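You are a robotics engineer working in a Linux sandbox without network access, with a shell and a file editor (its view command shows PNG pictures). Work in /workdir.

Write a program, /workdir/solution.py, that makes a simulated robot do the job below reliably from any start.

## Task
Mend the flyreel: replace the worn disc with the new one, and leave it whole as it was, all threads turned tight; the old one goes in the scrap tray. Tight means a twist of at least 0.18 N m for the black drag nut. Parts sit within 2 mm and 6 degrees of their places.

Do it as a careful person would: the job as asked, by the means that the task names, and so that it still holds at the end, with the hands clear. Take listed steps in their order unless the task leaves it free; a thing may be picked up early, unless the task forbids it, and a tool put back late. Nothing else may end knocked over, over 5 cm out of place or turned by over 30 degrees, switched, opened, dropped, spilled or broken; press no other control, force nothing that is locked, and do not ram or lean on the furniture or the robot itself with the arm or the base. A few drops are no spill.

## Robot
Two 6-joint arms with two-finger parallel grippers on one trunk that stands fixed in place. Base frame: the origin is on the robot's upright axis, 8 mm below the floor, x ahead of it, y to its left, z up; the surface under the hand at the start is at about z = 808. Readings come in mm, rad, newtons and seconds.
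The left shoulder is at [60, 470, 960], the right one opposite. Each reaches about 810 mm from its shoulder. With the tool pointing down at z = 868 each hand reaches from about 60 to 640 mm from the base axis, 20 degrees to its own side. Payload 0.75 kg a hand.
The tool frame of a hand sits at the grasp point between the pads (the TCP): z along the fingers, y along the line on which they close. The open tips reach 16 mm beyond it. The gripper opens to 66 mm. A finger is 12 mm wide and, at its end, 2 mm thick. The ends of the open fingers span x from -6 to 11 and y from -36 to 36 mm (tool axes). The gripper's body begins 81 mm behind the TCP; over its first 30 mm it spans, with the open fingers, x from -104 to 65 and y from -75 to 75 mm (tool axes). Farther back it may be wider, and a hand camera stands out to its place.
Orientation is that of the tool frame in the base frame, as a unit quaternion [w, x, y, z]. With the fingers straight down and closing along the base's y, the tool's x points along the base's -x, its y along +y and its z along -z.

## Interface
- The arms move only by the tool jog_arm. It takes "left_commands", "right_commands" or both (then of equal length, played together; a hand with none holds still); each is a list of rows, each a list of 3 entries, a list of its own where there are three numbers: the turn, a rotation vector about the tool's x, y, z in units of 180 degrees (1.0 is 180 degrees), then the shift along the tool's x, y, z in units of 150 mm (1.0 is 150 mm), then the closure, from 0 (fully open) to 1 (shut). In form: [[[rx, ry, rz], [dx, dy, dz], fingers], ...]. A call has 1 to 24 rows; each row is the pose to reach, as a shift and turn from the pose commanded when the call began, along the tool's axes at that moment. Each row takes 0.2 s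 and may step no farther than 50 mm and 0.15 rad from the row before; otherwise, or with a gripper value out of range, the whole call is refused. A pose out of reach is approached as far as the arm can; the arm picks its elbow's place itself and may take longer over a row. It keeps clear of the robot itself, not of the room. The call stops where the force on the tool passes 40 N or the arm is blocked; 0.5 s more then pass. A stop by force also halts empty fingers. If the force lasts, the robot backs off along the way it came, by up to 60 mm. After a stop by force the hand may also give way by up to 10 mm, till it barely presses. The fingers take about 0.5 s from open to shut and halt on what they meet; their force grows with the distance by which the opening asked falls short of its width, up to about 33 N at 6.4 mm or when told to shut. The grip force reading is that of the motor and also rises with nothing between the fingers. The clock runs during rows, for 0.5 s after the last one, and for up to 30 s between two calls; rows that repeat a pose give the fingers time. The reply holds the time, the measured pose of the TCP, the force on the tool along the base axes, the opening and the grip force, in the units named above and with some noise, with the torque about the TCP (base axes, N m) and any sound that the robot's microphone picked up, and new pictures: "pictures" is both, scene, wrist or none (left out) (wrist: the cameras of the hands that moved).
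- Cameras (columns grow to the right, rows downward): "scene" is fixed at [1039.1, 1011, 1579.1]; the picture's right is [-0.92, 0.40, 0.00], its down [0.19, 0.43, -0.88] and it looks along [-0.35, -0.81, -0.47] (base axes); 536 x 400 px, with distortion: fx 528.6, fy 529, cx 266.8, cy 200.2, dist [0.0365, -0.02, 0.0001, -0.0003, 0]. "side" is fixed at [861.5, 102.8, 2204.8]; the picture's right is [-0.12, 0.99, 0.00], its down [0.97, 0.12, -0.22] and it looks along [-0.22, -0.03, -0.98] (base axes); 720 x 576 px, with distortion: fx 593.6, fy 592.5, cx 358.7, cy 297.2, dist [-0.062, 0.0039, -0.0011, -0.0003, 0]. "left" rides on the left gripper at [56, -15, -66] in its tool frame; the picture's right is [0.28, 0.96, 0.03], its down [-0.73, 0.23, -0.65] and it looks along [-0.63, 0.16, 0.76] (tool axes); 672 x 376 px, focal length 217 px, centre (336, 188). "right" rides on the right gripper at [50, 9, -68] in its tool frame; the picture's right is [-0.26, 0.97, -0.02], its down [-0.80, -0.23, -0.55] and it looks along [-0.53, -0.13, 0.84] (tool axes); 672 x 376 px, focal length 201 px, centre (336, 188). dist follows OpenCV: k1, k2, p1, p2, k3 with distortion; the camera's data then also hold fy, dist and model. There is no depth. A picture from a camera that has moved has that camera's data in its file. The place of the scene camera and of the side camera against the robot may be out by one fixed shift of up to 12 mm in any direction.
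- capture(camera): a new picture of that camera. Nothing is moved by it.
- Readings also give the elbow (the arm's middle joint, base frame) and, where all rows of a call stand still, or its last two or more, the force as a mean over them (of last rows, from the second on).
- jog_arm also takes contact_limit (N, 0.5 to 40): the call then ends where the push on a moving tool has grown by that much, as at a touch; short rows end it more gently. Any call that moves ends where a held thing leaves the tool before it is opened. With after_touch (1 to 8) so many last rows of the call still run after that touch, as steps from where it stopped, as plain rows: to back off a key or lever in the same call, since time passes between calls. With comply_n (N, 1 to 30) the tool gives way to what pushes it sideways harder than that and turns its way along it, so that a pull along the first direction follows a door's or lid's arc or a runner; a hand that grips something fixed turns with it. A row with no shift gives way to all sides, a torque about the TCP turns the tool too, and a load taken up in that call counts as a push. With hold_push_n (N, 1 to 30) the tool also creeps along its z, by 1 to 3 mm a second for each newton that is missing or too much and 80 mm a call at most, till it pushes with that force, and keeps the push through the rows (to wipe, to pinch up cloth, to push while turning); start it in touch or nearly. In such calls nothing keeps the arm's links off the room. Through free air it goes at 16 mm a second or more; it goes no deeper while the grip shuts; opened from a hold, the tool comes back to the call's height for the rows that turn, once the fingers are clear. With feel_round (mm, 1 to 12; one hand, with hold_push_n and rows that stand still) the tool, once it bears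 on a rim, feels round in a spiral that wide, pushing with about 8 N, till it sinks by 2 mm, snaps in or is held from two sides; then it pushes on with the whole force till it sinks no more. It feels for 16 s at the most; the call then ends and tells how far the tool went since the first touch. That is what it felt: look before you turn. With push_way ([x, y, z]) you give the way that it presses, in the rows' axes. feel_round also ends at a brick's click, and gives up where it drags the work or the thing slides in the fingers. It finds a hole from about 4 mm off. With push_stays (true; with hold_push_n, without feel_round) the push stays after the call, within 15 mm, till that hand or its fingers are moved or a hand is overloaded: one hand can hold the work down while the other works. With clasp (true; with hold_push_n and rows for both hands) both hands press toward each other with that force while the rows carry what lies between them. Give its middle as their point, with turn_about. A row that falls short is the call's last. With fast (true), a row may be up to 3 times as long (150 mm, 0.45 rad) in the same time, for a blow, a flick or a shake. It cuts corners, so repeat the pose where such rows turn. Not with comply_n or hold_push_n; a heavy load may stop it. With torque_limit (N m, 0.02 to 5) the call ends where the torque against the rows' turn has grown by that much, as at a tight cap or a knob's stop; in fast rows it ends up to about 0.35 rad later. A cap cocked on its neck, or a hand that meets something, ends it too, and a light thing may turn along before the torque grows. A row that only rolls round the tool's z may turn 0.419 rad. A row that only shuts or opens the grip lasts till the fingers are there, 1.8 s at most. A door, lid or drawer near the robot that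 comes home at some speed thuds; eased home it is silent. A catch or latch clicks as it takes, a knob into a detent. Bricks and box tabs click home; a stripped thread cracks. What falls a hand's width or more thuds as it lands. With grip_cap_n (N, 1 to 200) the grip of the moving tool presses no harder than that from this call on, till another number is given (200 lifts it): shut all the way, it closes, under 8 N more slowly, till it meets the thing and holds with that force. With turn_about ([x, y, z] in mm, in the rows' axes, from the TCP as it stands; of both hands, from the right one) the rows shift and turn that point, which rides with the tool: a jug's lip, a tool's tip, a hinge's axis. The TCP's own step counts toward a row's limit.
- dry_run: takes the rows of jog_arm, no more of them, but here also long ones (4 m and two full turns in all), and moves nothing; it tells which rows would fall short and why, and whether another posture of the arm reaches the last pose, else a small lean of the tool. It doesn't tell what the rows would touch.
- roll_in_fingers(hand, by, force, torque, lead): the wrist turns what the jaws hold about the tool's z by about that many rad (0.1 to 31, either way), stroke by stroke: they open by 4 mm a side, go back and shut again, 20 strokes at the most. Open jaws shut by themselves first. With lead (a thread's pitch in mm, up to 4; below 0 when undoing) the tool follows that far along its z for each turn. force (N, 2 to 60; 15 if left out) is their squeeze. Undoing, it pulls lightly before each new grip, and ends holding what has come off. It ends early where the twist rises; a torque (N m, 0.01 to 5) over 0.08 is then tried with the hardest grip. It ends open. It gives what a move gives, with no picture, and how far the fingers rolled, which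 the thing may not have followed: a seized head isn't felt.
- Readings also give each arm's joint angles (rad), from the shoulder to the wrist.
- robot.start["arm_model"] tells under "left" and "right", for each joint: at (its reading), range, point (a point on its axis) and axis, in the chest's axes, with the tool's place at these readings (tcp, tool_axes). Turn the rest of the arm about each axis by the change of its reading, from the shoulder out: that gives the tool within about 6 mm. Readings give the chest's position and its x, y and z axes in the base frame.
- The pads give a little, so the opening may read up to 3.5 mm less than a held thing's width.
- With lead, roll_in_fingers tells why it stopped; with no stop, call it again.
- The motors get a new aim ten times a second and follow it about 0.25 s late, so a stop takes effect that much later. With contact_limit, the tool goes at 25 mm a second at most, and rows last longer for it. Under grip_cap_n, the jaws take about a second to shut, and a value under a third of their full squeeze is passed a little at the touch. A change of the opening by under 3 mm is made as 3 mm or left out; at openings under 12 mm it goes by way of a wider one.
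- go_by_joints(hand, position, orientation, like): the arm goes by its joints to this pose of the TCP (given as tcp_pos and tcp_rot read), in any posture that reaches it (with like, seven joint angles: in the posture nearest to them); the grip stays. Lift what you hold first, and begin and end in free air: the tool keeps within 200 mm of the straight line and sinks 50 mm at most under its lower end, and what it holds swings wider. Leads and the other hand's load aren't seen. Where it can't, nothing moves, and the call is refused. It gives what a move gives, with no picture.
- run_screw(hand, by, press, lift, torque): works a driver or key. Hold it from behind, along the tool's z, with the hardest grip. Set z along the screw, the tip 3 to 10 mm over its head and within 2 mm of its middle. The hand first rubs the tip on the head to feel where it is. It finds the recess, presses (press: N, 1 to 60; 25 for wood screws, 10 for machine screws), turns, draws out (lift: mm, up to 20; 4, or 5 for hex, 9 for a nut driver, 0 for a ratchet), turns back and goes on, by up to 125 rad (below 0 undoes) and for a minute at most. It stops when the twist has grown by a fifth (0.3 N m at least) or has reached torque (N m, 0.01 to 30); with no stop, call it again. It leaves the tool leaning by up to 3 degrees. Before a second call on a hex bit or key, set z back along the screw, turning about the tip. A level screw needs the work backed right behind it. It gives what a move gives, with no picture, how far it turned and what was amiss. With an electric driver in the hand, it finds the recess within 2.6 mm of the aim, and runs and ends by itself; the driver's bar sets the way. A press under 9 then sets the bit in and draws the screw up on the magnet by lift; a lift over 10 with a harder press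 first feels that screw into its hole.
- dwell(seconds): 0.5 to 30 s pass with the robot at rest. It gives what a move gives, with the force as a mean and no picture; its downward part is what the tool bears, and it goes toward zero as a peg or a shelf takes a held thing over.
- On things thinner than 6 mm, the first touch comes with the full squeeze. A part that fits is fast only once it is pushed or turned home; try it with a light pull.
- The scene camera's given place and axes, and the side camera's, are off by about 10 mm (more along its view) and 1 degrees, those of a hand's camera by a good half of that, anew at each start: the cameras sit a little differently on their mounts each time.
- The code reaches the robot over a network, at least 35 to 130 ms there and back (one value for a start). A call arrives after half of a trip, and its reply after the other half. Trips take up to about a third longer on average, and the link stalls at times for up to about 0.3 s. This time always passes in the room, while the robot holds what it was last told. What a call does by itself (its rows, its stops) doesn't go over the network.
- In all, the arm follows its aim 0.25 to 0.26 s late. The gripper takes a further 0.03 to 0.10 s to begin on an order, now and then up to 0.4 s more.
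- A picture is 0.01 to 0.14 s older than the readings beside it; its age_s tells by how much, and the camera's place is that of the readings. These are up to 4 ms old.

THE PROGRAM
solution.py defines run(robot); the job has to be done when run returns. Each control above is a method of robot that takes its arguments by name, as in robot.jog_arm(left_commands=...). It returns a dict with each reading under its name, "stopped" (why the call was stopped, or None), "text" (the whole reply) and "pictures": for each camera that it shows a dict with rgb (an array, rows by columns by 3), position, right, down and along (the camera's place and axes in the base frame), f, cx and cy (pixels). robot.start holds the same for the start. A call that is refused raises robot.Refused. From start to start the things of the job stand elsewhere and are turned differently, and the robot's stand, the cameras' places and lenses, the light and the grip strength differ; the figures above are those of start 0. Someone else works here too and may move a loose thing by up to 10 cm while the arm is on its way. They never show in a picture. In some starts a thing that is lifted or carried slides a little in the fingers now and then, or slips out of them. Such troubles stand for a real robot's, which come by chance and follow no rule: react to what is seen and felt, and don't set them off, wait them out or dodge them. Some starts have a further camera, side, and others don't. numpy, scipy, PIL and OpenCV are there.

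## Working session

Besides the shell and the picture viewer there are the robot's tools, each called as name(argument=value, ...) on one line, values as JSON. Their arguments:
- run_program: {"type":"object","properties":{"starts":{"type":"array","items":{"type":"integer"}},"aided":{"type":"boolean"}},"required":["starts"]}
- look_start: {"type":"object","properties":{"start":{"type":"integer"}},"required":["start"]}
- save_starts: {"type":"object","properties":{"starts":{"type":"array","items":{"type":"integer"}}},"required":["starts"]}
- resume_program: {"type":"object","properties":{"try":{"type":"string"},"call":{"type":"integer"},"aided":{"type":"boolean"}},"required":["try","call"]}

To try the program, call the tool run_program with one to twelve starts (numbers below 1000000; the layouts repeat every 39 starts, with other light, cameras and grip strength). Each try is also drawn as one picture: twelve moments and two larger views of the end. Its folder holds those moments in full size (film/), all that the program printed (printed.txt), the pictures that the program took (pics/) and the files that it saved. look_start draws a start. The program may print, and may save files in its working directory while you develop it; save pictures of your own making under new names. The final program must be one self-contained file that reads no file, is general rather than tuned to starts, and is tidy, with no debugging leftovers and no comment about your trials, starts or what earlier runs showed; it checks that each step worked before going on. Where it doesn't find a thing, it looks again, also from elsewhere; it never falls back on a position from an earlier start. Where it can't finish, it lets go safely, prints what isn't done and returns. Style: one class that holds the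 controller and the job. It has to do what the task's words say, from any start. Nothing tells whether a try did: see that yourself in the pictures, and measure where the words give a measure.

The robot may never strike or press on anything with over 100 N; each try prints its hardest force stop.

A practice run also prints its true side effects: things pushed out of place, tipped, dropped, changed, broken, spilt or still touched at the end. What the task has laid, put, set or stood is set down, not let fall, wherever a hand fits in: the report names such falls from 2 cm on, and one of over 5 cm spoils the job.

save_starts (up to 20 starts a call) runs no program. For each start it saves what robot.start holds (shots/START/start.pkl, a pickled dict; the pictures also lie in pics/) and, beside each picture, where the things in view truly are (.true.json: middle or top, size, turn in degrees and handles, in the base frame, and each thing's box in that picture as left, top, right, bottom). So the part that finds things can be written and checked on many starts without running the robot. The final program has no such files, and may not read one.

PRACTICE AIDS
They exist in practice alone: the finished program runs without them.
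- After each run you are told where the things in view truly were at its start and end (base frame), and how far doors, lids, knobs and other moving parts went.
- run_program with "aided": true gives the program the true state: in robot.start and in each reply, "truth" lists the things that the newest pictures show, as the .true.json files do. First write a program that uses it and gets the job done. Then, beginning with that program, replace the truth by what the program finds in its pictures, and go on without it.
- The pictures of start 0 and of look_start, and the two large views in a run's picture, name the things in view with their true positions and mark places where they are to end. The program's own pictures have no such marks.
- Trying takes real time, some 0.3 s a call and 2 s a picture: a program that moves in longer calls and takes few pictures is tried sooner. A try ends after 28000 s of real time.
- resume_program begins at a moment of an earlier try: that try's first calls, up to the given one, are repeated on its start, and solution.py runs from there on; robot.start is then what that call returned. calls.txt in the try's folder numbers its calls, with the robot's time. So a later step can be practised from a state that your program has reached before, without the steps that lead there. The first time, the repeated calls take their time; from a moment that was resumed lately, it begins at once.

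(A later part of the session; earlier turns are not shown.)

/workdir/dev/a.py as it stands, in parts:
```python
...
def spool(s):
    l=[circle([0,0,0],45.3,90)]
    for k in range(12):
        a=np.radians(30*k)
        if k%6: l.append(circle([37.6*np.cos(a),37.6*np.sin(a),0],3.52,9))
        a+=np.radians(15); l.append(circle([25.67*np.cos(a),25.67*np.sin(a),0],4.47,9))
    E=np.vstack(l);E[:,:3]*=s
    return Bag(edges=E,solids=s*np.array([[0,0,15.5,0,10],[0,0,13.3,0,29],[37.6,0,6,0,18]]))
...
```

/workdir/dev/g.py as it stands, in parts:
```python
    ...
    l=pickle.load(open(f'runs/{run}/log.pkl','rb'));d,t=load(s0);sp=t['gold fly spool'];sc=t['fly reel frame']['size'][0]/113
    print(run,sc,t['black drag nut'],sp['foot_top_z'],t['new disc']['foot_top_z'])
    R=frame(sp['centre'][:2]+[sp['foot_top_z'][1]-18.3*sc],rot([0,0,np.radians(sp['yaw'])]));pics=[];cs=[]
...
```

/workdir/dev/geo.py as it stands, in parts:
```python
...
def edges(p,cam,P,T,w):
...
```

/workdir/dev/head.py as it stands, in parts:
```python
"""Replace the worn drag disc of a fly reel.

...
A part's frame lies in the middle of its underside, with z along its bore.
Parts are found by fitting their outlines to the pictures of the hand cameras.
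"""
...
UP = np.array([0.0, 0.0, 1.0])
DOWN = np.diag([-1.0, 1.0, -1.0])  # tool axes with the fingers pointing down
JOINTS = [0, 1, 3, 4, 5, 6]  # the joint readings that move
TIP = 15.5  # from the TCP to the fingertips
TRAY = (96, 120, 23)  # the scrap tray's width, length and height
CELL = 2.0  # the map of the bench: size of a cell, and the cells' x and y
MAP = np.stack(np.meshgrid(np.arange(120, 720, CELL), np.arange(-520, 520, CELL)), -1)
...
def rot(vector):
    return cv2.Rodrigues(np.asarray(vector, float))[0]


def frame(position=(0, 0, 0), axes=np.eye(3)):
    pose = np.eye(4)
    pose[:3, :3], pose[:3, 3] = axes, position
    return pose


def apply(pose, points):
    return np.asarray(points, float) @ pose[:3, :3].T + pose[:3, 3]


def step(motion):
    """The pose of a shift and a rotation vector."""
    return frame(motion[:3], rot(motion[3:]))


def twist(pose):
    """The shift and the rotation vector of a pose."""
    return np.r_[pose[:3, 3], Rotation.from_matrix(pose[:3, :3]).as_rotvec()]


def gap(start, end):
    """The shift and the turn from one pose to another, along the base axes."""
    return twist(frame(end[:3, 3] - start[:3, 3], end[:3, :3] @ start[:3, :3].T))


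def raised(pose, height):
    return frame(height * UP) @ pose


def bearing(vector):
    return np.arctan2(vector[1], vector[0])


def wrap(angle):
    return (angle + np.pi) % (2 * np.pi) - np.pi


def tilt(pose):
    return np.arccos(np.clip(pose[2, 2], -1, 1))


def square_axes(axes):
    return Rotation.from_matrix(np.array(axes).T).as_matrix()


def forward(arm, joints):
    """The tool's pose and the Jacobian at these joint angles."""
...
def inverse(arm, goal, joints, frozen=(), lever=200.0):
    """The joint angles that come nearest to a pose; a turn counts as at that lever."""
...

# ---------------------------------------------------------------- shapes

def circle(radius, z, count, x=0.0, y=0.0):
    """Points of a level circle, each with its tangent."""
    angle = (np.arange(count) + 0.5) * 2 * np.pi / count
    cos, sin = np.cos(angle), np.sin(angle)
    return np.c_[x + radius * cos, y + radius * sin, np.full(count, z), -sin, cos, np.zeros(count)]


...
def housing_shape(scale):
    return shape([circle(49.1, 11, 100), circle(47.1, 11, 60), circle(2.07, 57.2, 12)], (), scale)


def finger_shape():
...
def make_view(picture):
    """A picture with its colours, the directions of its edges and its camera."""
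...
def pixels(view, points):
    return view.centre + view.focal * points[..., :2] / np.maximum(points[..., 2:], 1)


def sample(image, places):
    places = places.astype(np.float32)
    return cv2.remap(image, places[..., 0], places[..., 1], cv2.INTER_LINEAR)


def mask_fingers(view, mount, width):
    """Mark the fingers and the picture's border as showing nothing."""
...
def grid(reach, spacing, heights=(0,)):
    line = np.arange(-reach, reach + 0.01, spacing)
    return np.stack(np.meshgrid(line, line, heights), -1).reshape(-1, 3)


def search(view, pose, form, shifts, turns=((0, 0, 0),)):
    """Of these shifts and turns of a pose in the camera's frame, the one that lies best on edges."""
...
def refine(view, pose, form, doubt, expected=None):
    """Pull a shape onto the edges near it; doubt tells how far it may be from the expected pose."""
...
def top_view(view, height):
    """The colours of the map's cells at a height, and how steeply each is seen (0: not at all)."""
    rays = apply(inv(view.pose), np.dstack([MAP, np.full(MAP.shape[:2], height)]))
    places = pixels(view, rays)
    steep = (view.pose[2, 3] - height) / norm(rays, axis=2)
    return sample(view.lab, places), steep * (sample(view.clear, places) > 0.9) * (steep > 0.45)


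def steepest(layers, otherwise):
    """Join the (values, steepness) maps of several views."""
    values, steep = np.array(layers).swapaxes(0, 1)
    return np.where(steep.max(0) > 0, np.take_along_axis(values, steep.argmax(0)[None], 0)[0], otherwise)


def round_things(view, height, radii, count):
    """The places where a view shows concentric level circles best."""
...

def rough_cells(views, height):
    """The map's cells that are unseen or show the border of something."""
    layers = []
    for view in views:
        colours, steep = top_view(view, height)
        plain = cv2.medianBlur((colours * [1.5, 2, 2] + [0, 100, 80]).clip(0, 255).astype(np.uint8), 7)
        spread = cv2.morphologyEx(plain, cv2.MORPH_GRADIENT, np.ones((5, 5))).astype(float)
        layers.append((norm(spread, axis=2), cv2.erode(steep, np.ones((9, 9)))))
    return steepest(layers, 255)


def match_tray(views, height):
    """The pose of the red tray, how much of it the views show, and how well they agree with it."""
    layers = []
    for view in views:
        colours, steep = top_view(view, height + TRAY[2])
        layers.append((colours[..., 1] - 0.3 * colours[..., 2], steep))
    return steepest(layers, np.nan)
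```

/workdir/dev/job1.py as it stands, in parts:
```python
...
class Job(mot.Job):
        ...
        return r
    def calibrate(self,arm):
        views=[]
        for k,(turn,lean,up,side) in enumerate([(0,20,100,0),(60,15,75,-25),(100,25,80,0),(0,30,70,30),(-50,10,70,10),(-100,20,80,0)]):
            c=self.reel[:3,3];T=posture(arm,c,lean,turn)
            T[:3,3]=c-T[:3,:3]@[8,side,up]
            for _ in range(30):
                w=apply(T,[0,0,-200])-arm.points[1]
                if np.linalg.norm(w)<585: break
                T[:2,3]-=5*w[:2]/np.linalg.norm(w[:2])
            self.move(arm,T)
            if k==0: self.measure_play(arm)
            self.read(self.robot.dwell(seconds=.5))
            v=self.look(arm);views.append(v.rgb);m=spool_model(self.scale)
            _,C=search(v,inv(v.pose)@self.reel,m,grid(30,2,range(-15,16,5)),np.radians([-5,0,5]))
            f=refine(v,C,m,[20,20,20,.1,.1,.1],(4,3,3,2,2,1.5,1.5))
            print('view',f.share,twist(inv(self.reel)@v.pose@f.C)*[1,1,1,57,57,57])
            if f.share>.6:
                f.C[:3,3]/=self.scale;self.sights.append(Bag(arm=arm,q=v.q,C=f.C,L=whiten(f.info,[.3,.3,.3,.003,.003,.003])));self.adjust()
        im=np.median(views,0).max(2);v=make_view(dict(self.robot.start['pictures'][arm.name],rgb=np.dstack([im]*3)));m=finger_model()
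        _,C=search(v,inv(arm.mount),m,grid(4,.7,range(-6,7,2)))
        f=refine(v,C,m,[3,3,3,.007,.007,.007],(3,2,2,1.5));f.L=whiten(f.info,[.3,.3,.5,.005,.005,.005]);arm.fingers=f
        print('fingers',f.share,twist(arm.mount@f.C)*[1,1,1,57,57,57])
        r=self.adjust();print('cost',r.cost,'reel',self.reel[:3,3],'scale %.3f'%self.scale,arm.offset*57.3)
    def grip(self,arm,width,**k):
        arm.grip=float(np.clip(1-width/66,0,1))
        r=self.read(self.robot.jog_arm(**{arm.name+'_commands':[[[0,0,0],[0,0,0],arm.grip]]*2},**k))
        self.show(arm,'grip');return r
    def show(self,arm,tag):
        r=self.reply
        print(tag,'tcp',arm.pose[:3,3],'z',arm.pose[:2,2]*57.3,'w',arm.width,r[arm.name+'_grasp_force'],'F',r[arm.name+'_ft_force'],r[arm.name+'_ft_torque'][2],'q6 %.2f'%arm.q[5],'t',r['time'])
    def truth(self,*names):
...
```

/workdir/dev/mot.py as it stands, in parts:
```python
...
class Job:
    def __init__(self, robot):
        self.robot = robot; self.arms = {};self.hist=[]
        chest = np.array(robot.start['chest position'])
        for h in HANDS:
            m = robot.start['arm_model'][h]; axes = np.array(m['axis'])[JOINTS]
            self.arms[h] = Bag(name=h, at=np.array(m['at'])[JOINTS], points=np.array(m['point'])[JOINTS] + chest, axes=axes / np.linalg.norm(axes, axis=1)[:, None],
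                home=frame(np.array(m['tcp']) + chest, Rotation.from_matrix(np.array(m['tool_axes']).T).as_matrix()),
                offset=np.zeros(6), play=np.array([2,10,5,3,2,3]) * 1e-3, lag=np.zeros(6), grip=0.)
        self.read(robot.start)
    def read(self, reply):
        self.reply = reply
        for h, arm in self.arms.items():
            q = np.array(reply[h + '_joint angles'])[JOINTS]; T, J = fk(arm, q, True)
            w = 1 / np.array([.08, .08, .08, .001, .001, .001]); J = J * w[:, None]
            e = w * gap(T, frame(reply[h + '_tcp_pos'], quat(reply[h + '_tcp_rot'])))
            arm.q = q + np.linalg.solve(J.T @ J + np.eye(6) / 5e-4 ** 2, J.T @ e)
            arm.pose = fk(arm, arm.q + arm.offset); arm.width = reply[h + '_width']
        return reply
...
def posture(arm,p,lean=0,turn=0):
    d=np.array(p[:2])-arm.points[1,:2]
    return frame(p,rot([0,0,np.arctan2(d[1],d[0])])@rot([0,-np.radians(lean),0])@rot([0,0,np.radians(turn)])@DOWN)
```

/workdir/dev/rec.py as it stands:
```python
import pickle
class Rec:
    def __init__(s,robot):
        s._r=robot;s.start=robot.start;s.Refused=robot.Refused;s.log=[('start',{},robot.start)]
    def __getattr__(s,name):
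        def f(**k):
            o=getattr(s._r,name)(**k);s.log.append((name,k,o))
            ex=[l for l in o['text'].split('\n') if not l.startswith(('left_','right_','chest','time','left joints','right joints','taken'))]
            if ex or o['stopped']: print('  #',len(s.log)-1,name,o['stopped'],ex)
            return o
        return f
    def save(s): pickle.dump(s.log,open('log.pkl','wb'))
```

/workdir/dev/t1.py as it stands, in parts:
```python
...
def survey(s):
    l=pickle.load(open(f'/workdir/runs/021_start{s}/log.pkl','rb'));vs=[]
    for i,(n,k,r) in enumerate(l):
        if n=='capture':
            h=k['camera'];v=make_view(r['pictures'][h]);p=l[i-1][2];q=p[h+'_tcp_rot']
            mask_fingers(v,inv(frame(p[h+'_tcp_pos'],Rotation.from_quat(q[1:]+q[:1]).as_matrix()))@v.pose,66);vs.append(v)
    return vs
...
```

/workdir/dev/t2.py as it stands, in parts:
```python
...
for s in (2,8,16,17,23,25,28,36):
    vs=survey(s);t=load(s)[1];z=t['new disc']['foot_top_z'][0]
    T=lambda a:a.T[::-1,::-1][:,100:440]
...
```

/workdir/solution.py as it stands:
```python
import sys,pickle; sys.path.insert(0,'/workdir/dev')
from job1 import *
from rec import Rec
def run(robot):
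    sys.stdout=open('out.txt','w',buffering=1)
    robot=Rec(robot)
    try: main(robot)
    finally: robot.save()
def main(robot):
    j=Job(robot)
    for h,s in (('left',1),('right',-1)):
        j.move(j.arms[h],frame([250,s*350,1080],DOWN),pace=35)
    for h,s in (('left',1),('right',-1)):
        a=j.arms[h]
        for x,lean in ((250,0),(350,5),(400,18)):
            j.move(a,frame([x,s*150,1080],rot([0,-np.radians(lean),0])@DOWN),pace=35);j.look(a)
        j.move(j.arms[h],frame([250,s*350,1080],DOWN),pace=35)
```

View /workdir/v/a.png

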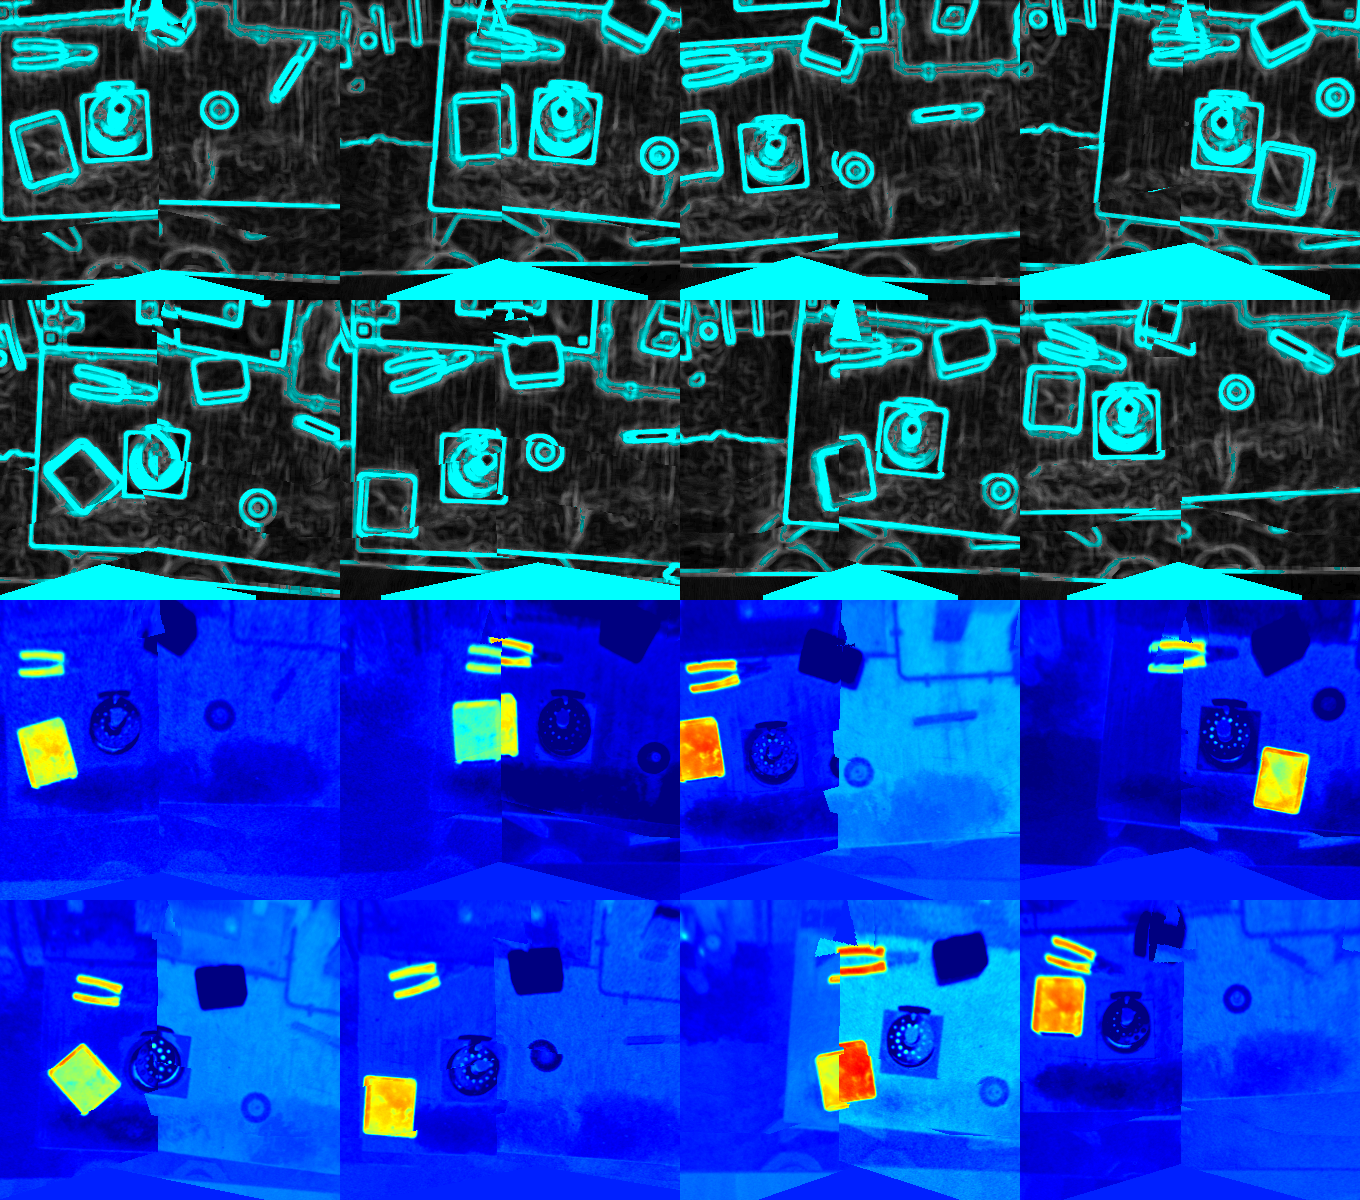

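```bash
cd /workdir; python - <<'E'
s=open('dev/head.py').read()
i=s.index("def rough_cells")
s=s[:i]+'''def rough_cells(views, height):
    """The map's cells that are unseen or lie on the border of something."""
    layers = []
    for view in views:
        colours, steep = top_view(view, height)
        plain = cv2.medianBlur((colours * [1.5, 2, 2] + [0, 100, 80]).clip(0, 255).astype(np.uint8), 7)
        spread = cv2.morphologyEx(plain, cv2.MORPH_GRADIENT, np.ones((5, 5))).astype(float)
        layers.append((norm(spread, axis=2), cv2.erode(steep, np.ones((9, 9)))))
    spread = steepest(layers, 255)
    _, labels = cv2.connectedComponents((spread > 23).astype(np.uint8))
    return np.isin(labels, labels[spread > 34])


def redness(lab):
    return 66 * (lab[..., 1] - 0.3 * lab[..., 2]) / (np.maximum(lab[..., 0], 30) + 16)


def match_tray(views, height, last=None):
    """The best pose of the red tray, how much of it is in view, and how much of that fits."""
    layers = []
    for view in views:
        colours, steep = top_view(view, height + TRAY[2])
        layers.append((np.sign(redness(colours) - view.arm.red_level), steep))
    red = steepest(layers, 0).astype(np.float32)
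    x, y = CELL * np.mgrid[-48:49, -48:49][::-1]
    best = []
    for yaw in np.radians(np.arange(0, 180, 4)) + (0 if last is None else bearing(last[:, 0])):
        outside = np.maximum(np.abs(x * np.cos(yaw) + y * np.sin(yaw)) - TRAY[0] / 2,
                             np.abs(y * np.cos(yaw) - x * np.sin(yaw)) - TRAY[1] / 2)
        pattern = (np.clip(-outside / 4, -1, 1) * (outside < 12)).astype(np.float32)
        score = cv2.filter2D(red, -1, pattern, borderType=cv2.BORDER_CONSTANT)
        if last is not None:
            score -= np.minimum(2 * norm(MAP - last[:2, 3], axis=2), 50)
        best.append((score.max(), np.unravel_index(score.argmax(), score.shape), yaw, pattern))
    _, (row, column), yaw, pattern = max(best, key=lambda entry: entry[0])
    votes = np.pad(red, 48)[row:row + 97, column:column + 97] * pattern
    inside = votes[pattern > 0]
    return Bag(pose=frame([*MAP[row, column], height], rot(yaw * UP)), seen=inside.sum() / pattern[pattern > 0].sum(),
               share=min(votes.sum() / (np.abs(votes).sum() + 1), inside.sum() / (np.abs(inside).sum() + 1)))


def weights(information, floor):
    """The matrix that scales a fit's error to standard deviations, none better than floor."""
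    return np.linalg.cholesky(inv(inv(information + 1e-6 * np.eye(6)) + np.diag(np.square(floor)))).T
'''
s=s.replace('''# ---------------------------------------------------------------- shapes''','''def posture(arm, point, lean=0.0, roll=0.0):
    """The tool at a point, its fingers leaning away from the shoulder, the wrist rolled."""
    return frame(point, rot(bearing(point - arm.shoulder) * UP) @ rot([0, -lean, 0]) @ rot(roll * UP) @ DOWN)


def stretch(arm, pose):
    """How far the wrist is from the shoulder."""
    return norm(apply(pose, [0, 0, -HAND]) - arm.shoulder)


def least_lean(arm, points, reach=REACH):
    """The least lean of the fingers at which the TCP gets to these points."""
    way = np.asarray(points) - arm.shoulder
    far = norm(way, axis=-1)
    angle = np.arcsin(np.clip((far ** 2 + HAND ** 2 - reach ** 2) / (2 * HAND * far), -1, 1))
    return np.maximum(angle + np.arcsin(way[..., 2] / far), 0)


# ---------------------------------------------------------------- shapes''')
s=s.replace("TRAY = (96","""HAND = 200.0  # from the wrist to the TCP
REACH = 590.0  # from the shoulder to the wrist, short of a straight elbow
MOST_LEAN = 0.3  # of the fingers, while they put a part down
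STROKE = 2.85  # the wrist rolls this far to either side
JIG = 6.0  # thickness of the plate under the reel
SPINDLE = 57.2  # height of the spindle's tip over that plate
NUT_HOME = 47.6  # height of the tight nut over that plate
TIGHT = 0.29  # N m as read: 0.18 and a margin for the wrist's friction
TRAY = (96""")
open('dev/head.py','w').write(s)
E
cat > dev/body.py <<'E'


class ReelMender:
    """Drives the two arms and does the job."""

    def __init__(self, robot):
        self.robot = robot
        self.arms = [self.make_arm("left", 1), self.make_arm("right", -1)]
        self.read(robot.start)
        for arm in self.arms:
            arm.mount = arm.given_mount = inv(arm.pose) @ make_view(robot.start["pictures"][arm.name]).pose
        self.main = None  # the arm that works on the reel
        self.bench = 800.0  # height of the bench, rough until the cameras are calibrated
        self.reel = self.reel_home = None  # the foot of the spindle: now, and as it was found
        self.tray = None
        self.spool, self.nut = Bag(name="spool", pose=None), Bag(name="drag nut", pose=None)
        self.worn, self.new = Bag(name="worn disc", pose=None), Bag(name="new disc", pose=None)
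        self.parts = [self.spool, self.nut, self.worn, self.new]
        self.set_scale(1.02)

    def make_arm(self, name, side):
        model, chest = self.robot.start["arm_model"][name], np.array(self.robot.start["chest position"])
        axes, points = np.array(model["axis"])[JOINTS], np.array(model["point"])[JOINTS] + chest
        return Bag(name=name, side=side, at=np.array(model["at"])[JOINTS], points=points, shoulder=points[1],
                   axes=axes / norm(axes, axis=1, keepdims=True),
                   home=frame(model["tcp"] + chest, square_axes(model["tool_axes"])),
                   offset=np.zeros(6),  # true joint angles less their readings
                   play=np.array([2, 10, 5, 2, 2, 2]) * 1e-3,  # how far a moving joint trails its aim
                   lag=np.zeros(6),  # the joints' aims less their readings
                   closure=0.0, held=None, views=[], sightings=[], fingers=None)

    def set_scale(self, scale):
        """Size the parts: outer radius, height, width and TCP height of the grip, height of the seat."""
        self.scale = scale
        disc = (disc_shape, 34, 16, 20, 20.8, 4, 3.5, (32.3, 16.1))
        sizes = [(spool_shape, 45.5, 46, 30.4, 45, 9, 27.7, (45.3,)), (nut_shape, 13.5, 18.2, 26, 22, 52.6, 13, (14,)), disc, disc]
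        for part, (form, *lengths, rings) in zip(self.parts, sizes):
            part.radius, part.height, part.width, part.grasp, part.seat, part.ring_height = scale * np.array(lengths)
            part.form, part.rings = form(scale), scale * np.array(rings)

    # ------------------------------------------------------------ motion

    def read(self, reply):
        """Take in the readings; the tool's pose sharpens the rounded joint angles."""
        self.reply = reply
        weight = 1 / np.repeat([0.08, 0.001], 3)
        for arm in self.arms:
            joints = np.array(reply[arm.name + "_joint angles"])[JOINTS]
            pose, jacobian = forward(arm, joints)
            axes = Rotation.from_quat(np.roll(reply[arm.name + "_tcp_rot"], -1)).as_matrix()
            error, jacobian = weight * gap(pose, frame(reply[arm.name + "_tcp_pos"], axes)), weight[:, None] * jacobian
            arm.joints = joints + np.linalg.solve(jacobian.T @ jacobian + np.eye(6) / 5e-4 ** 2, jacobian.T @ error)
            arm.pose = forward(arm, arm.joints + arm.offset)[0]
            arm.width = reply[arm.name + "_width"]

    def jog(self, arm, motions, **options):
        """Play rows of shifts and turns; False if the call was cut short."""
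        rows = [[list(motion[3:] / np.pi), list(motion[:3] / 150), arm.closure] for motion in motions]
        self.read(self.robot.jog_arm(**{arm.name + "_commands": rows}, **options))
        stopped = self.reply["stopped"] or ""
        if stopped:
            arm.lag = np.zeros(6)
        if arm.held and ("left the tool" in stopped or arm.width < arm.held.width / 2):
            part, arm.held = arm.held, None
            part.pose = arm.pose @ part.in_hand
            raise InterruptedError(f"the {part.name} slipped out of the fingers")
        return not stopped

    def follow(self, arm, path, touch=False):
        """Go through joint angles, with each aim led by the joint's play."""
        start = last = arm.joints
        origin, lag, motions = inv(forward(arm, start + arm.lag)[0]), arm.lag.clip(-arm.play, arm.play), []
        for joints in path:
            lag, last = np.where(np.abs(joints - last) > 3e-4, np.sign(joints - last) * arm.play, lag), joints
            motions.append(twist(origin @ forward(arm, joints + lag)[0]))
        if not self.jog(arm, motions):
            return False
        arm.lag = last + lag - arm.joints
        if not touch:
            moved = (arm.joints - start) * np.sign(lag) > 0.0015
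            arm.lag = np.where(moved, np.sign(lag) * arm.play, arm.lag.clip(-arm.play, arm.play))
        return True

    def move(self, arm, goal, pace=25.0, touch=False):
        """Go in a straight line, by pace mm a row."""
        start, origin = arm.joints + arm.offset, arm.pose[:3, 3]
        heading = bearing(goal[:3, 3] - arm.shoulder)
        swing = wrap(heading - bearing(origin - arm.shoulder)) * arm.axes[0, 2]
        end = inverse(arm, goal, np.r_[start[0] + swing, start[1:5], wrap(bearing(-goal[:, 0]) - heading) * self.spin(arm)])
        count = int(np.ceil(max(norm(goal[:3, 3] - origin) / pace, (norm(end[3:] - start[3:]) + abs(swing)) / 0.12,
                                norm(gap(arm.pose, goal)[3:]) / 0.09, 1)))
        path = []
        for share in np.arange(1, count + 1) / count:
            joints = start + share * (end - start)
            pose = frame(origin + share * (goal[:3, 3] - origin), forward(arm, joints)[0][:3, :3])
            path.append(inverse(arm, pose, joints) - arm.offset)
        return all(self.follow(arm, path[k:k + 24], touch) for k in range(0, count, 24))

    @staticmethod
    def spin(arm):
        """1 if the last joint turns a hand that points down anticlockwise, else -1."""
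        return -np.sign(arm.axes[5] @ arm.home[:3, 2])

    def settle(self, arm, goal, across=0.9, along=2.0, tries=6):
        """Close in on a pose, by the wrist where that will do, since it sticks least."""
        def near(error, share=1.0):
            return norm(error[:2]) < across * share ** 3 and abs(error[2]) < along * share and norm(error[3:]) < 0.025 * share

        for _ in range(tries):
            error = gap(arm.pose, goal)
            if near(error):
                break
            if norm(error[:3]) > 10 or norm(error[3:]) > 0.06:
                self.move(arm, goal, 10)
                continue
            for frozen in ((0, 1, 2), (1, 2), (1,), ()):
                joints = inverse(arm, goal, arm.joints + arm.offset, frozen, 40)
                if near(gap(forward(arm, joints)[0], goal), 0.8):
                    break
            self.follow(arm, [arm.joints + 0.75 * (joints - arm.offset - arm.joints)])

    def lower(self, arm, goal):
        """Go down to a pose or onto what is in the way; returns the height that is left."""
        for push in (2, 5, 9):
            self.move(arm, raised(goal, -push), 5, touch=True)
            if arm.pose[2, 3] < goal[2, 3] + 1.2:
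                break
        return arm.pose[2, 3] - goal[2, 3]

    def rise(self, arm, height):
        """Go straight up till the TCP is that high; at the end of its reach the hand draws in."""
        goal = raised(arm.pose, height + 3 - arm.pose[2, 3])
        while stretch(arm, goal) > REACH + 11:
            goal[:2, 3] += 0.002 * (arm.shoulder - goal[:3, 3])[:2]
        for _ in range(3):
            if arm.pose[2, 3] < height - 2:
                self.move(arm, goal, 8)

    def travel(self, arm, goal):
        """Go to a pose over the top of all that lies between."""
        start, way = arm.pose[:2, 3], (goal - arm.pose)[:2, 3]
        things = [(part.pose, part.radius, part.height) for part in self.parts if part.pose is not None and part is not arm.held]
        top = self.bench + 36
        for pose, radius, height in things + [(self.reel, 5, SPINDLE * self.scale)] * (self.reel is not None):
            nearest = start + way * np.clip((pose[:2, 3] - start) @ way / (way @ way + 1e-9), 0, 1)
            if norm(pose[:2, 3] - nearest) < radius + 60:
                top = max(top, pose[2, 3] + height)
        height = top + 11 + (norm(arm.held.in_hand[:3, 3]) if arm.held else TIP + 8)
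        self.rise(arm, height)
        over = raised(goal, max(height - goal[2, 3], 0))
        if not (self.move(arm, over) or self.move(arm, over, 10)):
            raise InterruptedError(f"the {arm.name} arm was stopped on its way")
        if height > goal[2, 3] + 2:
            self.settle(arm, over, 3, 8)
            self.move(arm, goal, 10)

    def roll(self, arm, angle, pace=0.35, **options):
        """Turn the last joint alone, anticlockwise as seen from above; False if cut short."""
        count = int(np.ceil(abs(angle) / pace))
        return all(self.jog(arm, [np.r_[0, 0, 0, 0, 0, -angle * k / count] for k in range(1, min(count - done, 24) + 1)], **options)
                   for done in range(0, count, 24))

    def wrist(self, arm):
        return arm.joints[5] * self.spin(arm)

    def grip(self, arm, width):
        """Set the opening, after taking the strain out of the joints."""
        slack = twist(inv(forward(arm, arm.joints + arm.lag)[0]) @ forward(arm, arm.joints)[0])
        arm.lag = np.zeros(6)
        self.jog(arm, [slack])
        arm.held, arm.closure = None, float(np.clip(1 - width / 66, 0, 1))
        self.jog(arm, [np.zeros(6)] * 2)

    def park(self, arm):
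        goal = frame([230, 400 * arm.side, self.bench + 270], DOWN)
        if norm(gap(arm.pose, goal)[:3]) > 40:
            self.travel(arm, goal)

    def call_in(self, arm):
        """Make room for an arm."""
        self.park(self.arms[arm is self.arms[0]])

    def measure_play(self, arm):
        """Swing the joints to and fro to learn how far friction holds them back."""
        swing, lost = np.array([0.025, -0.055, 0.05, 0.04, -0.04, 0.04]), []
        play, arm.play = arm.play, np.zeros(6)
        for sign in (1, -1, 1, -1):
            start = arm.joints
            self.follow(arm, [start + sign * swing * share for share in (0.4, 0.7, 0.9, 1)])
            lost.append((start + sign * swing - arm.joints) * np.sign(sign * swing))
        play[1:3] = 0.4 * np.median(lost[1:], 0)[1:3].clip(0.005, 0.05)
        arm.play = play

    # ------------------------------------------------------------ seeing

    def look(self, arm):
        view = make_view(self.robot.capture(camera=arm.name)["pictures"][arm.name])
        view.arm, view.joints = arm, inverse(arm, view.pose @ inv(arm.given_mount), arm.joints)
        view.pose = forward(arm, view.joints + arm.offset)[0] @ arm.mount
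        mask_fingers(view, arm.mount, arm.width)
        return view

    def survey(self, arm, out=130):
        """Look over this arm's half of the bench from high up."""
        self.call_in(arm)
        arm.views = []
        for x, lean in ((250, 0.0), (350, 0.09), (400, 0.31)):
            self.travel(arm, frame([x, out * arm.side, self.bench + 280], rot([0, -lean, 0]) @ DOWN))
            if arm.closure:
                self.grip(arm, 66)
            arm.views.append(self.look(arm))
        arm.red_level = np.percentile(np.concatenate([redness(view.lab)[view.clear > 0] for view in arm.views]), 80) + 11

    @staticmethod
    def fit(view, form, pose, across, height, lean, turns=((0, 0, 0),)):
        """Fit a shape whose pose is known within these bounds."""
        expected = inv(view.pose) @ pose
        heights = np.linspace(-height, height, 2 * int(height / 3) + 1) if height >= 3 else (0,)
        start = search(view, expected, form, grid(across, 1 if across < 6 else 1.5, heights), turns)
        found = refine(view, start, form, [across, across, height, lean, lean, 0.2], frame(expected[:3, 3], start[:3, :3]))
        found.relative, found.pose = found.pose, view.pose @ found.pose
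        return found

    def find_knob(self, view, pose):
        """The spool's pose turned by whole holes so that its x points at the black crank knob."""
        poses = [pose @ frame(axes=rot(k * np.pi / 6 * UP)) for k in range(12)]
        places = pixels(view, np.array([apply(inv(view.pose) @ p, self.scale * circle(2, 35, 6, 37.6)[:, :3]) for p in poses]))
        colours = sample(view.lab, places).mean(1)
        shade = colours[:, 0] + norm(colours[:, 1:], axis=1) + 200 * (sample(view.clear, places).min(1) < 0.9)
        return poses[shade.argmin()] if shade.min() < 50 else pose

    def scan(self, views, part, height):
        """The best match for a part that lies anywhere in these views at about that height."""
        turns = np.outer(np.radians(np.arange(-15, 15, 5)) if part is self.spool else [0], UP)
        others = [other.pose for other in self.parts if other is not part and other.pose is not None and other.width == part.width]
        best = Bag(merit=0.55, pose=None)
        for view in views:
            for place in round_things(view, height + part.ring_height, part.rings, 4):
                found = self.fit(view, part.form, frame([*place, height]), 6, 1 if part is self.nut else 10, 0.03, turns)
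                found.merit, found.view = found.share * min(1, found.seen / 0.8), view
                if found.merit > best.merit and all(norm(other[:2, 3] - place) > 30 for other in others):
                    best = found
        if part is self.spool and best.pose is not None:
            return self.find_knob(best.view, best.pose)
        return best.pose

    def hunt(self, part):
        """Search the whole bench for a part."""
        for out in (None, 130, 20, 260):
            for arm in self.arms if out else ():
                self.survey(arm, out)
            pose = self.scan(self.arms[0].views + self.arms[1].views, part, self.bench + 5)
            if pose is not None and (out or part.pose is None):
                part.pose = pose
                return
        raise RuntimeError(f"the {part.name} is nowhere to be seen")

    def hunt_tray(self):
        for out in (None, 130, 20, 260):
            for arm in self.arms if out else ():
                self.survey(arm, out)
            found = match_tray(self.arms[0].views + self.arms[1].views, self.bench)
            if found.share > 0.6 and found.seen > 0.7 and (out or self.tray is None):
                self.tray = found.pose
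                return
        raise RuntimeError("the scrap tray is nowhere to be seen")

    def calibrate(self, arm):
        """Look at the spool from several sides, and at the fingers, to learn where camera and hand truly are."""
        self.call_in(arm)
        pictures = []
        for roll, lean, back, side in ((0, 0.35, 120, 0), (1, 0.26, 80, -25), (1.75, 0.44, 85, 0),
                                       (0, 0.52, 80, 30), (-0.9, 0.17, 72, 10), (-1.75, 0.35, 85, 0)):
            flange = apply(self.spool.pose, self.spool.ring_height * UP)
            poses = [posture(arm, flange, lean + more, roll * arm.side) @ frame([-8, -side * arm.side, -back - 60 * more])
                     for more in np.arange(0, 0.6, 0.05)]
            self.move(arm, next((pose for pose in poses if stretch(arm, pose) < REACH - 10), poses[-1]))
            if not pictures:
                self.measure_play(arm)
            view = self.look(arm)
            pictures.append(view.rgb)
            turns = np.outer(np.radians([-10, -5, 0, 5, 10]), UP)
            found = self.fit(view, self.spool.form, self.spool.pose, 15 if arm.sightings else 51, 12, 0.1, turns)
            found = self.fit(view, self.spool.form, found.pose, 3, 5, 0.1)
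            if found.share > 0.6 and found.seen > 0.5:
                found.relative[:3, 3] /= self.scale
                arm.sightings.append((view.joints, found.relative, weights(found.information, np.repeat([0.3, 0.003], 3))))
                self.adjust()
        if len(arm.sightings) < 4:
            raise InterruptedError(f"the {arm.name} camera did not make out the spool")
        still = np.dstack([np.median(pictures, 0).max(2)] * 3)
        view = make_view(dict(self.robot.start["pictures"][arm.name], rgb=still))
        view.pose = arm.mount
        found = self.fit(view, finger_shape(), np.eye(4), 4, 6, 0.007)
        if found.share > 0.6:
            arm.fingers = (found.relative, weights(found.information, [0.3, 0.3, 0.5, 0.005, 0.005, 0.005]))
            self.adjust()

    def adjust(self):
        """Find the joints' offsets, the cameras' mounts and the spool's pose and size that suit all sightings."""
        doubt = np.r_[[0.01, 0.008, 0.012, 0.03, 0.03, 0.06, 4, 4, 7, 0.007, 0.007, 0.007] * 2, 60, 60, 60, 0.3, 0.03]
        origin = frame(self.spool.pose[:3, 3], rot(bearing(self.spool.pose[:, 0]) * UP))

        def misfit(guess):
            values, errors = guess * doubt, [guess]
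            self.spool.pose, self.scale = origin @ step(np.r_[values[24:27], 0, 0, values[27]]), 1.02 + values[28]
            for arm, own in zip(self.arms, values[:24].reshape(2, 12)):
                arm.offset, arm.mount = own[:6], arm.given_mount @ step(own[6:])
                for joints, relative, weight in arm.sightings:
                    seen = forward(arm, joints + arm.offset)[0] @ arm.mount @ frame(relative[:3, 3] * self.scale, relative[:3, :3])
                    errors.append(weight @ twist(inv(seen) @ self.spool.pose))
                if arm.fingers:
                    errors.append(arm.fingers[1] @ twist(inv(arm.mount @ arm.fingers[0])))
            return np.concatenate(errors)

        misfit(least_squares(misfit, np.zeros(29), method="lm", max_nfev=150).x)
        self.set_scale(self.scale)
        self.read(self.reply)
        for view in self.arms[0].views + self.arms[1].views:
            view.pose = forward(view.arm, view.joints + view.arm.offset)[0] @ view.arm.mount

    def measure(self, view, part, across=9):
        """Renew a part's pose from a close view; False if it is not there."""
        turns = np.outer(np.radians([-10, -5, 0, 5, 10, 15]) if part is self.spool else [0], UP)
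        height, lean = (0.3, 0.003) if part is self.nut else (4, 0.01)
        found = self.fit(view, part.form, part.pose, across, height, lean, turns)
        if found.share > 0.55 and found.seen > 0.4:
            part.pose = found.pose
            return True
        return False

    def hover(self, arm, point):
        """Go over a point with the empty hand and look down."""
        self.call_in(arm)
        self.travel(arm, posture(arm, point, least_lean(arm, point)))
        return self.look(arm)

    def locate(self, arm, part):
        """Look at a part from close by; if it is not there, find it and return False."""
        level = part.pose[2, 3]
        if self.measure(self.hover(arm, part.pose[:3, 3] + (part.grasp + 50) * UP), part):
            return True
        pose = self.scan([self.hover(arm, np.r_[part.pose[:2, 3], self.bench + 190])], part, level)
        if pose is None:
            self.hunt(part)
        else:
            part.pose = pose
        return False

    def seated(self, part):
        """The pose of a part in its place on the spindle."""
        return raised(self.reel, part.seat)

    def on_spindle(self, part):
        return norm((part.pose - self.reel)[:2, 3]) < 9

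    def gauge_nut(self, view):
        """The height of the nut on the spindle, as it would be on a reel of nominal size."""
        if not self.measure(view, self.spool):
            raise InterruptedError("the spool is not where it was")
        self.reel[:2, 3] = self.spool.pose[:2, 3]
        form = Bag(edges=self.nut.form.edges[:70], solids=self.nut.form.solids, silhouette=True)
        middle = inv(view.pose) @ self.spool.pose @ frame((51 * self.scale - self.spool.seat) * UP)
        found = refine(view, search(view, middle, form, np.outer(np.arange(-5, 7, 0.5), UP)), form, [0.02, 0.02, 3, 1e-3, 1e-3, 1e-3])
        if found.share < 0.45:
            raise InterruptedError("the drag nut is not on the spindle")
        self.nut.pose = view.pose @ found.pose
        return ((inv(self.spool.pose) @ self.nut.pose)[2, 3] + self.spool.seat) / self.scale

    # ------------------------------------------------------------ handling

    def free_spot(self, part, arms, lean):
        """A place on the bare bench near the reel that these arms reach with no more than that lean."""
        rough = rough_cells(self.arms[0].views + self.arms[1].views, self.bench)
        rough |= (np.abs((MAP - self.tray[:2, 3]) @ self.tray[:2, :2]) < np.array(TRAY[:2]) / 2 + 6).all(2)
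        for other in self.parts:
            if other is not part and other.pose is not None:
                rough |= norm(MAP - other.pose[:2, 3], axis=2) < max(other.radius, 25) + 6
        room = CELL * cv2.distanceTransform((~rough).astype(np.uint8), cv2.DIST_L2, 5) + 3
        _, areas = cv2.connectedComponents((room > 22).astype(np.uint8))
        away = norm(MAP - self.reel[:2, 3], axis=2)
        spare = room - max(part.radius, 28)
        merit = 8 * np.minimum(spare, 16) - away
        usable = np.isin(areas, areas[(away < 140) & (areas > 0)]) & (spare > 2) & (away > 95)
        for arm in arms:
            needed = least_lean(arm, np.dstack([MAP, np.full(away.shape, self.bench + 80 + part.grasp)]))
            usable &= (needed <= lean) & (norm(MAP - arm.shoulder[:2], axis=2) > 280)
            merit -= 200 * needed
        if not usable.any():
            return None
        return np.r_[MAP[usable][merit[usable].argmax()], self.bench]

    def lean_for(self, arm, part, place):
        """The lean that lets an arm lift a part clear at a place."""
        over = np.r_[place[:2], self.reel[2, 3] + SPINDLE * self.scale + 12 + part.grasp]
        return least_lean(arm, over, REACH + 10 * (part is self.nut))

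    def grasp(self, arm, part, lean, roll=0.0):
        """From over a part, take it between the fingers."""
        self.grip(arm, part.width + 14)
        goal = posture(arm, apply(part.pose, (part.grasp + 6 * lean) * UP), lean, roll)
        self.move(arm, raised(goal, 20), 12)
        self.settle(arm, raised(goal, 20), 1.5, 4)
        if not (part is self.nut and self.on_spindle(part) or self.measure(self.look(arm), part, 4)):
            raise InterruptedError(f"the {part.name} is no longer under the hand")
        goal[:3, 3] = apply(part.pose, (part.grasp + 6 * lean) * UP)
        goal[:2, 3] -= 9 * goal[:2, 2]
        self.move(arm, goal, 6)
        self.settle(arm, goal, 1.2, 1.6, 4)
        self.grip(arm, 0)
        if abs(arm.width - part.width + 0.8) > 2.4:
            raise InterruptedError(f"the fingers missed the {part.name}")
        self.take_hold(arm, part)

    def take_hold(self, arm, part):
        """Note how a part that still stands on its support sits in the shut fingers."""
        pose = inv(arm.pose) @ part.pose
        pose[1, 3] = 0
        part.pose = arm.pose @ pose
        self.measure(self.look(arm), part, 3)
        arm.held, part.in_hand = part, inv(arm.pose) @ part.pose
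        part.heading = bearing(part.pose[:, 0]) - bearing(part.pose[:3, 3] - arm.shoulder)

    def check_hold(self, arm):
        """See whether the held part has slid in the fingers."""
        part, view = arm.held, self.look(arm)
        height, lean = (0.4, 0.005) if part is self.nut else (2, 0.02)
        found = self.fit(view, part.form, arm.pose @ part.in_hand, 1, height, lean)
        if found.share < 0.5:
            raise InterruptedError(f"the {part.name} has slid in the fingers")
        part.in_hand = inv(arm.pose) @ found.pose
        return view

    def holding_at(self, arm, place):
        """The tool's pose that has the held part upright at a place."""
        yaw = bearing(place - arm.shoulder) + arm.held.heading
        return frame(place, rot(yaw * UP)) @ inv(arm.held.in_hand)

    def release(self, arm):
        part = arm.held
        part.pose = arm.pose @ part.in_hand
        part.pose = frame(part.pose[:3, 3], rot(bearing(part.pose[:, 0]) * UP))
        self.grip(arm, part.width + 14)

    def set_down(self, arm, place):
        """Stand the held part at a place."""
        self.travel(arm, self.holding_at(arm, place + 45 * UP))
        self.check_hold(arm)
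        self.settle(arm, self.holding_at(arm, place + 30 * UP), 2, 6)
        if self.lower(arm, self.holding_at(arm, place)) > 6:
            raise InterruptedError(f"something is in the way under the {arm.held.name}")
        self.release(arm)

    def lay_in_tray(self, arm):
        """Set the held disc into the tray, wherever that stands by now."""
        for _ in range(4):
            self.travel(arm, self.holding_at(arm, self.tray[:3, 3] + 85 * UP))
            found = match_tray([self.view_past_disc(arm)], self.bench, self.tray)
            if found.share > 0.7 and found.seen > 0.08 and norm(gap(self.tray, found.pose)[:2]) < 9:
                return self.set_down(arm, found.pose[:3, 3] + 4 * UP)
            raise InterruptedError("the tray has been moved")

    def view_past_disc(self, arm):
        view = self.check_hold(arm)
        rim = apply(inv(view.pose) @ arm.pose @ arm.held.in_hand, circle(arm.held.radius + 3, 0, 24)[:, :3])
        cv2.fillConvexPoly(view.clear, pixels(view, rim).round().astype(np.int32), 0)
        return view

    def thread_on(self, arm):
        """Slide the held part down the spindle, as far as it goes without turning."""
        part, tip = arm.held, SPINDLE * self.scale
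        self.travel(arm, self.holding_at(arm, apply(self.reel, (tip + 12) * UP)))
        for miss in [np.zeros(3)] * 2 + list(circle(2.2, 0, 6)[:, :3]):
            view = self.check_hold(arm)
            if part is self.nut and self.measure(view, self.spool):
                self.reel[:2, 3] = self.spool.pose[:2, 3]
            foot = self.reel[:3, 3] + miss
            self.settle(arm, self.holding_at(arm, foot + (tip + 6) * UP), 0.8, 2.5)
            entered = max(part.seat, tip - 16)
            if self.lower(arm, self.holding_at(arm, foot + entered * UP)) < 2:
                if part is self.nut or self.lower(arm, self.holding_at(arm, self.seated(part)[:3, 3])) < 3:
                    return self.release(arm)
            self.rise(arm, self.holding_at(arm, foot + (tip + 6) * UP)[2, 3])
        raise InterruptedError(f"the {part.name} does not go onto the spindle")

    # ------------------------------------------------------------ the nut's thread

    def grip_nut(self, roll):
        """With the open fingers round the nut, roll the wrist back and grip anew; returns the nut's height."""
        arm = self.main
        self.roll(arm, roll - self.wrist(arm))
        height = self.gauge_nut(self.look(arm))
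        place = (self.nut.pose[:3, 3] + self.reel_home[:3, 3]) / 2
        place[2] = self.nut.pose[2, 3] + self.nut.grasp
        goal = posture(arm, place, least_lean(arm, place, REACH + 8), roll + arm.offset[5] * self.spin(arm))
        self.settle(arm, goal, 1.2, 2.2)
        self.grip(arm, 0)
        if abs(arm.width - self.nut.width + 0.8) > 2.4:
            raise InterruptedError("the fingers missed the drag nut")
        return height

    def reach_nut(self):
        """Bring the open fingers down round the nut on the spindle."""
        arm = self.main
        self.gauge_nut(self.hover(arm, self.seated(self.nut)[:3, 3] + 55 * UP))
        self.grip(arm, self.nut.width + 14)
        place = apply(self.nut.pose, self.nut.grasp * UP)
        self.settle(arm, posture(arm, place + 20 * UP, least_lean(arm, place + 20 * UP)), 1.5, 4)
        self.settle(arm, posture(arm, place, least_lean(arm, place, REACH + 8)), 1.5, 2.5)

    def unscrew(self):
        """Turn the nut till it rises no more."""
        arm, heights = self.main, []
        self.reach_nut()
        for _ in range(10):
            heights.append(self.grip_nut(-STROKE))
            self.roll(arm, 2 * STROKE)
            self.grip(arm, self.nut.width + 14)
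            if len(heights) > 2 and heights[-1] - heights[-3] < 1.1 and heights[-1] > 51:
                return self.roll(arm, -STROKE)
        raise InterruptedError("the drag nut does not come loose")

    def twist_felt(self):
        """The torque against tightening."""
        readings = []
        for _ in range(3):
            self.read(self.robot.dwell(seconds=0.5))
            readings.append(self.reply[self.main.name + "_ft_torque"][2])
        return np.mean(readings)

    def tighten(self):
        """Run the nut down and pull it tight."""
        arm = self.main
        self.reach_nut()
        for _ in range(12):
            height = self.grip_nut(STROKE)
            self.roll(arm, -2 * STROKE, 0.35 if height > NUT_HOME + 2 else 0.1, torque_limit=0.1)
            while self.wrist(arm) > 0.05 - STROKE:
                felt = self.twist_felt()
                if felt > TIGHT:
                    return self.grip(arm, self.nut.width + 14)
                self.roll(arm, -np.clip(1.3 * (TIGHT - felt), 0.04, 0.2))
            self.grip(arm, self.nut.width + 14)
        raise InterruptedError("the drag nut does not get tight")

    # ------------------------------------------------------------ the job

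    def get_bearings(self):
        for arm in self.arms:
            self.survey(arm)
        self.hunt(self.spool)
        for arm in self.arms[::-1]:
            self.calibrate(arm)
        self.reel = raised(self.spool.pose, -self.spool.seat)
        self.reel_home, self.bench = self.reel.copy(), self.reel[2, 3] - JIG
        self.main = min(self.arms, key=lambda arm: norm(arm.shoulder - self.reel[:3, 3]))
        self.nut.pose, self.worn.pose = self.seated(self.nut), self.seated(self.worn)
        self.hunt(self.new)
        self.hunt_tray()

    def carry(self, part, target):
        """One leg of a part's way to the "bench", the "tray" or the "reel"; True if it was the last."""
        def nearest(place):
            return min(self.arms, key=lambda arm: self.lean_for(arm, part, place))

        goal = {"tray": self.tray, "reel": self.reel, "bench": self.reel}[target][:3, 3]
        last = self.main if target != "tray" or self.lean_for(self.main, part, goal) < MOST_LEAN else nearest(goal)
        most = MOST_LEAN if target == "tray" else max(0.2, self.lean_for(last, part, goal))
        arm = self.main if self.on_spindle(part) else last if self.lean_for(last, part, part.pose[:3, 3]) < most + 0.03 else nearest(part.pose[:3, 3])
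        direct = arm is last and self.lean_for(arm, part, part.pose[:3, 3]) < most + 0.03
        if target == "bench" or not direct:
            self.survey(arm)
            goal = self.free_spot(part, [arm, last], most)
        if not self.locate(arm, part):
            return False
        self.grasp(arm, part, max(self.lean_for(arm, part, part.pose[:3, 3]), self.lean_for(arm, part, goal)))
        if target == "bench" or not direct:
            self.set_down(arm, goal)
        elif target == "tray":
            self.lay_in_tray(arm)
        else:
            self.thread_on(arm)
        return direct

    def bring(self, part, target):
        for _ in range(4):
            if self.carry(part, target):
                return
        raise RuntimeError

    def run(self):
        self.get_bearings()
        self.unscrew()
        self.bring(self.nut, "bench")
        self.bring(self.spool, "bench")
        self.bring(self.worn, "tray")
        view = self.hover(self.main, apply(self.reel, 95 * UP))
        self.reel[:2, 3] = self.fit(view, housing_shape(self.scale), self.reel, 6, 2, 0.003).pose[:2, 3]
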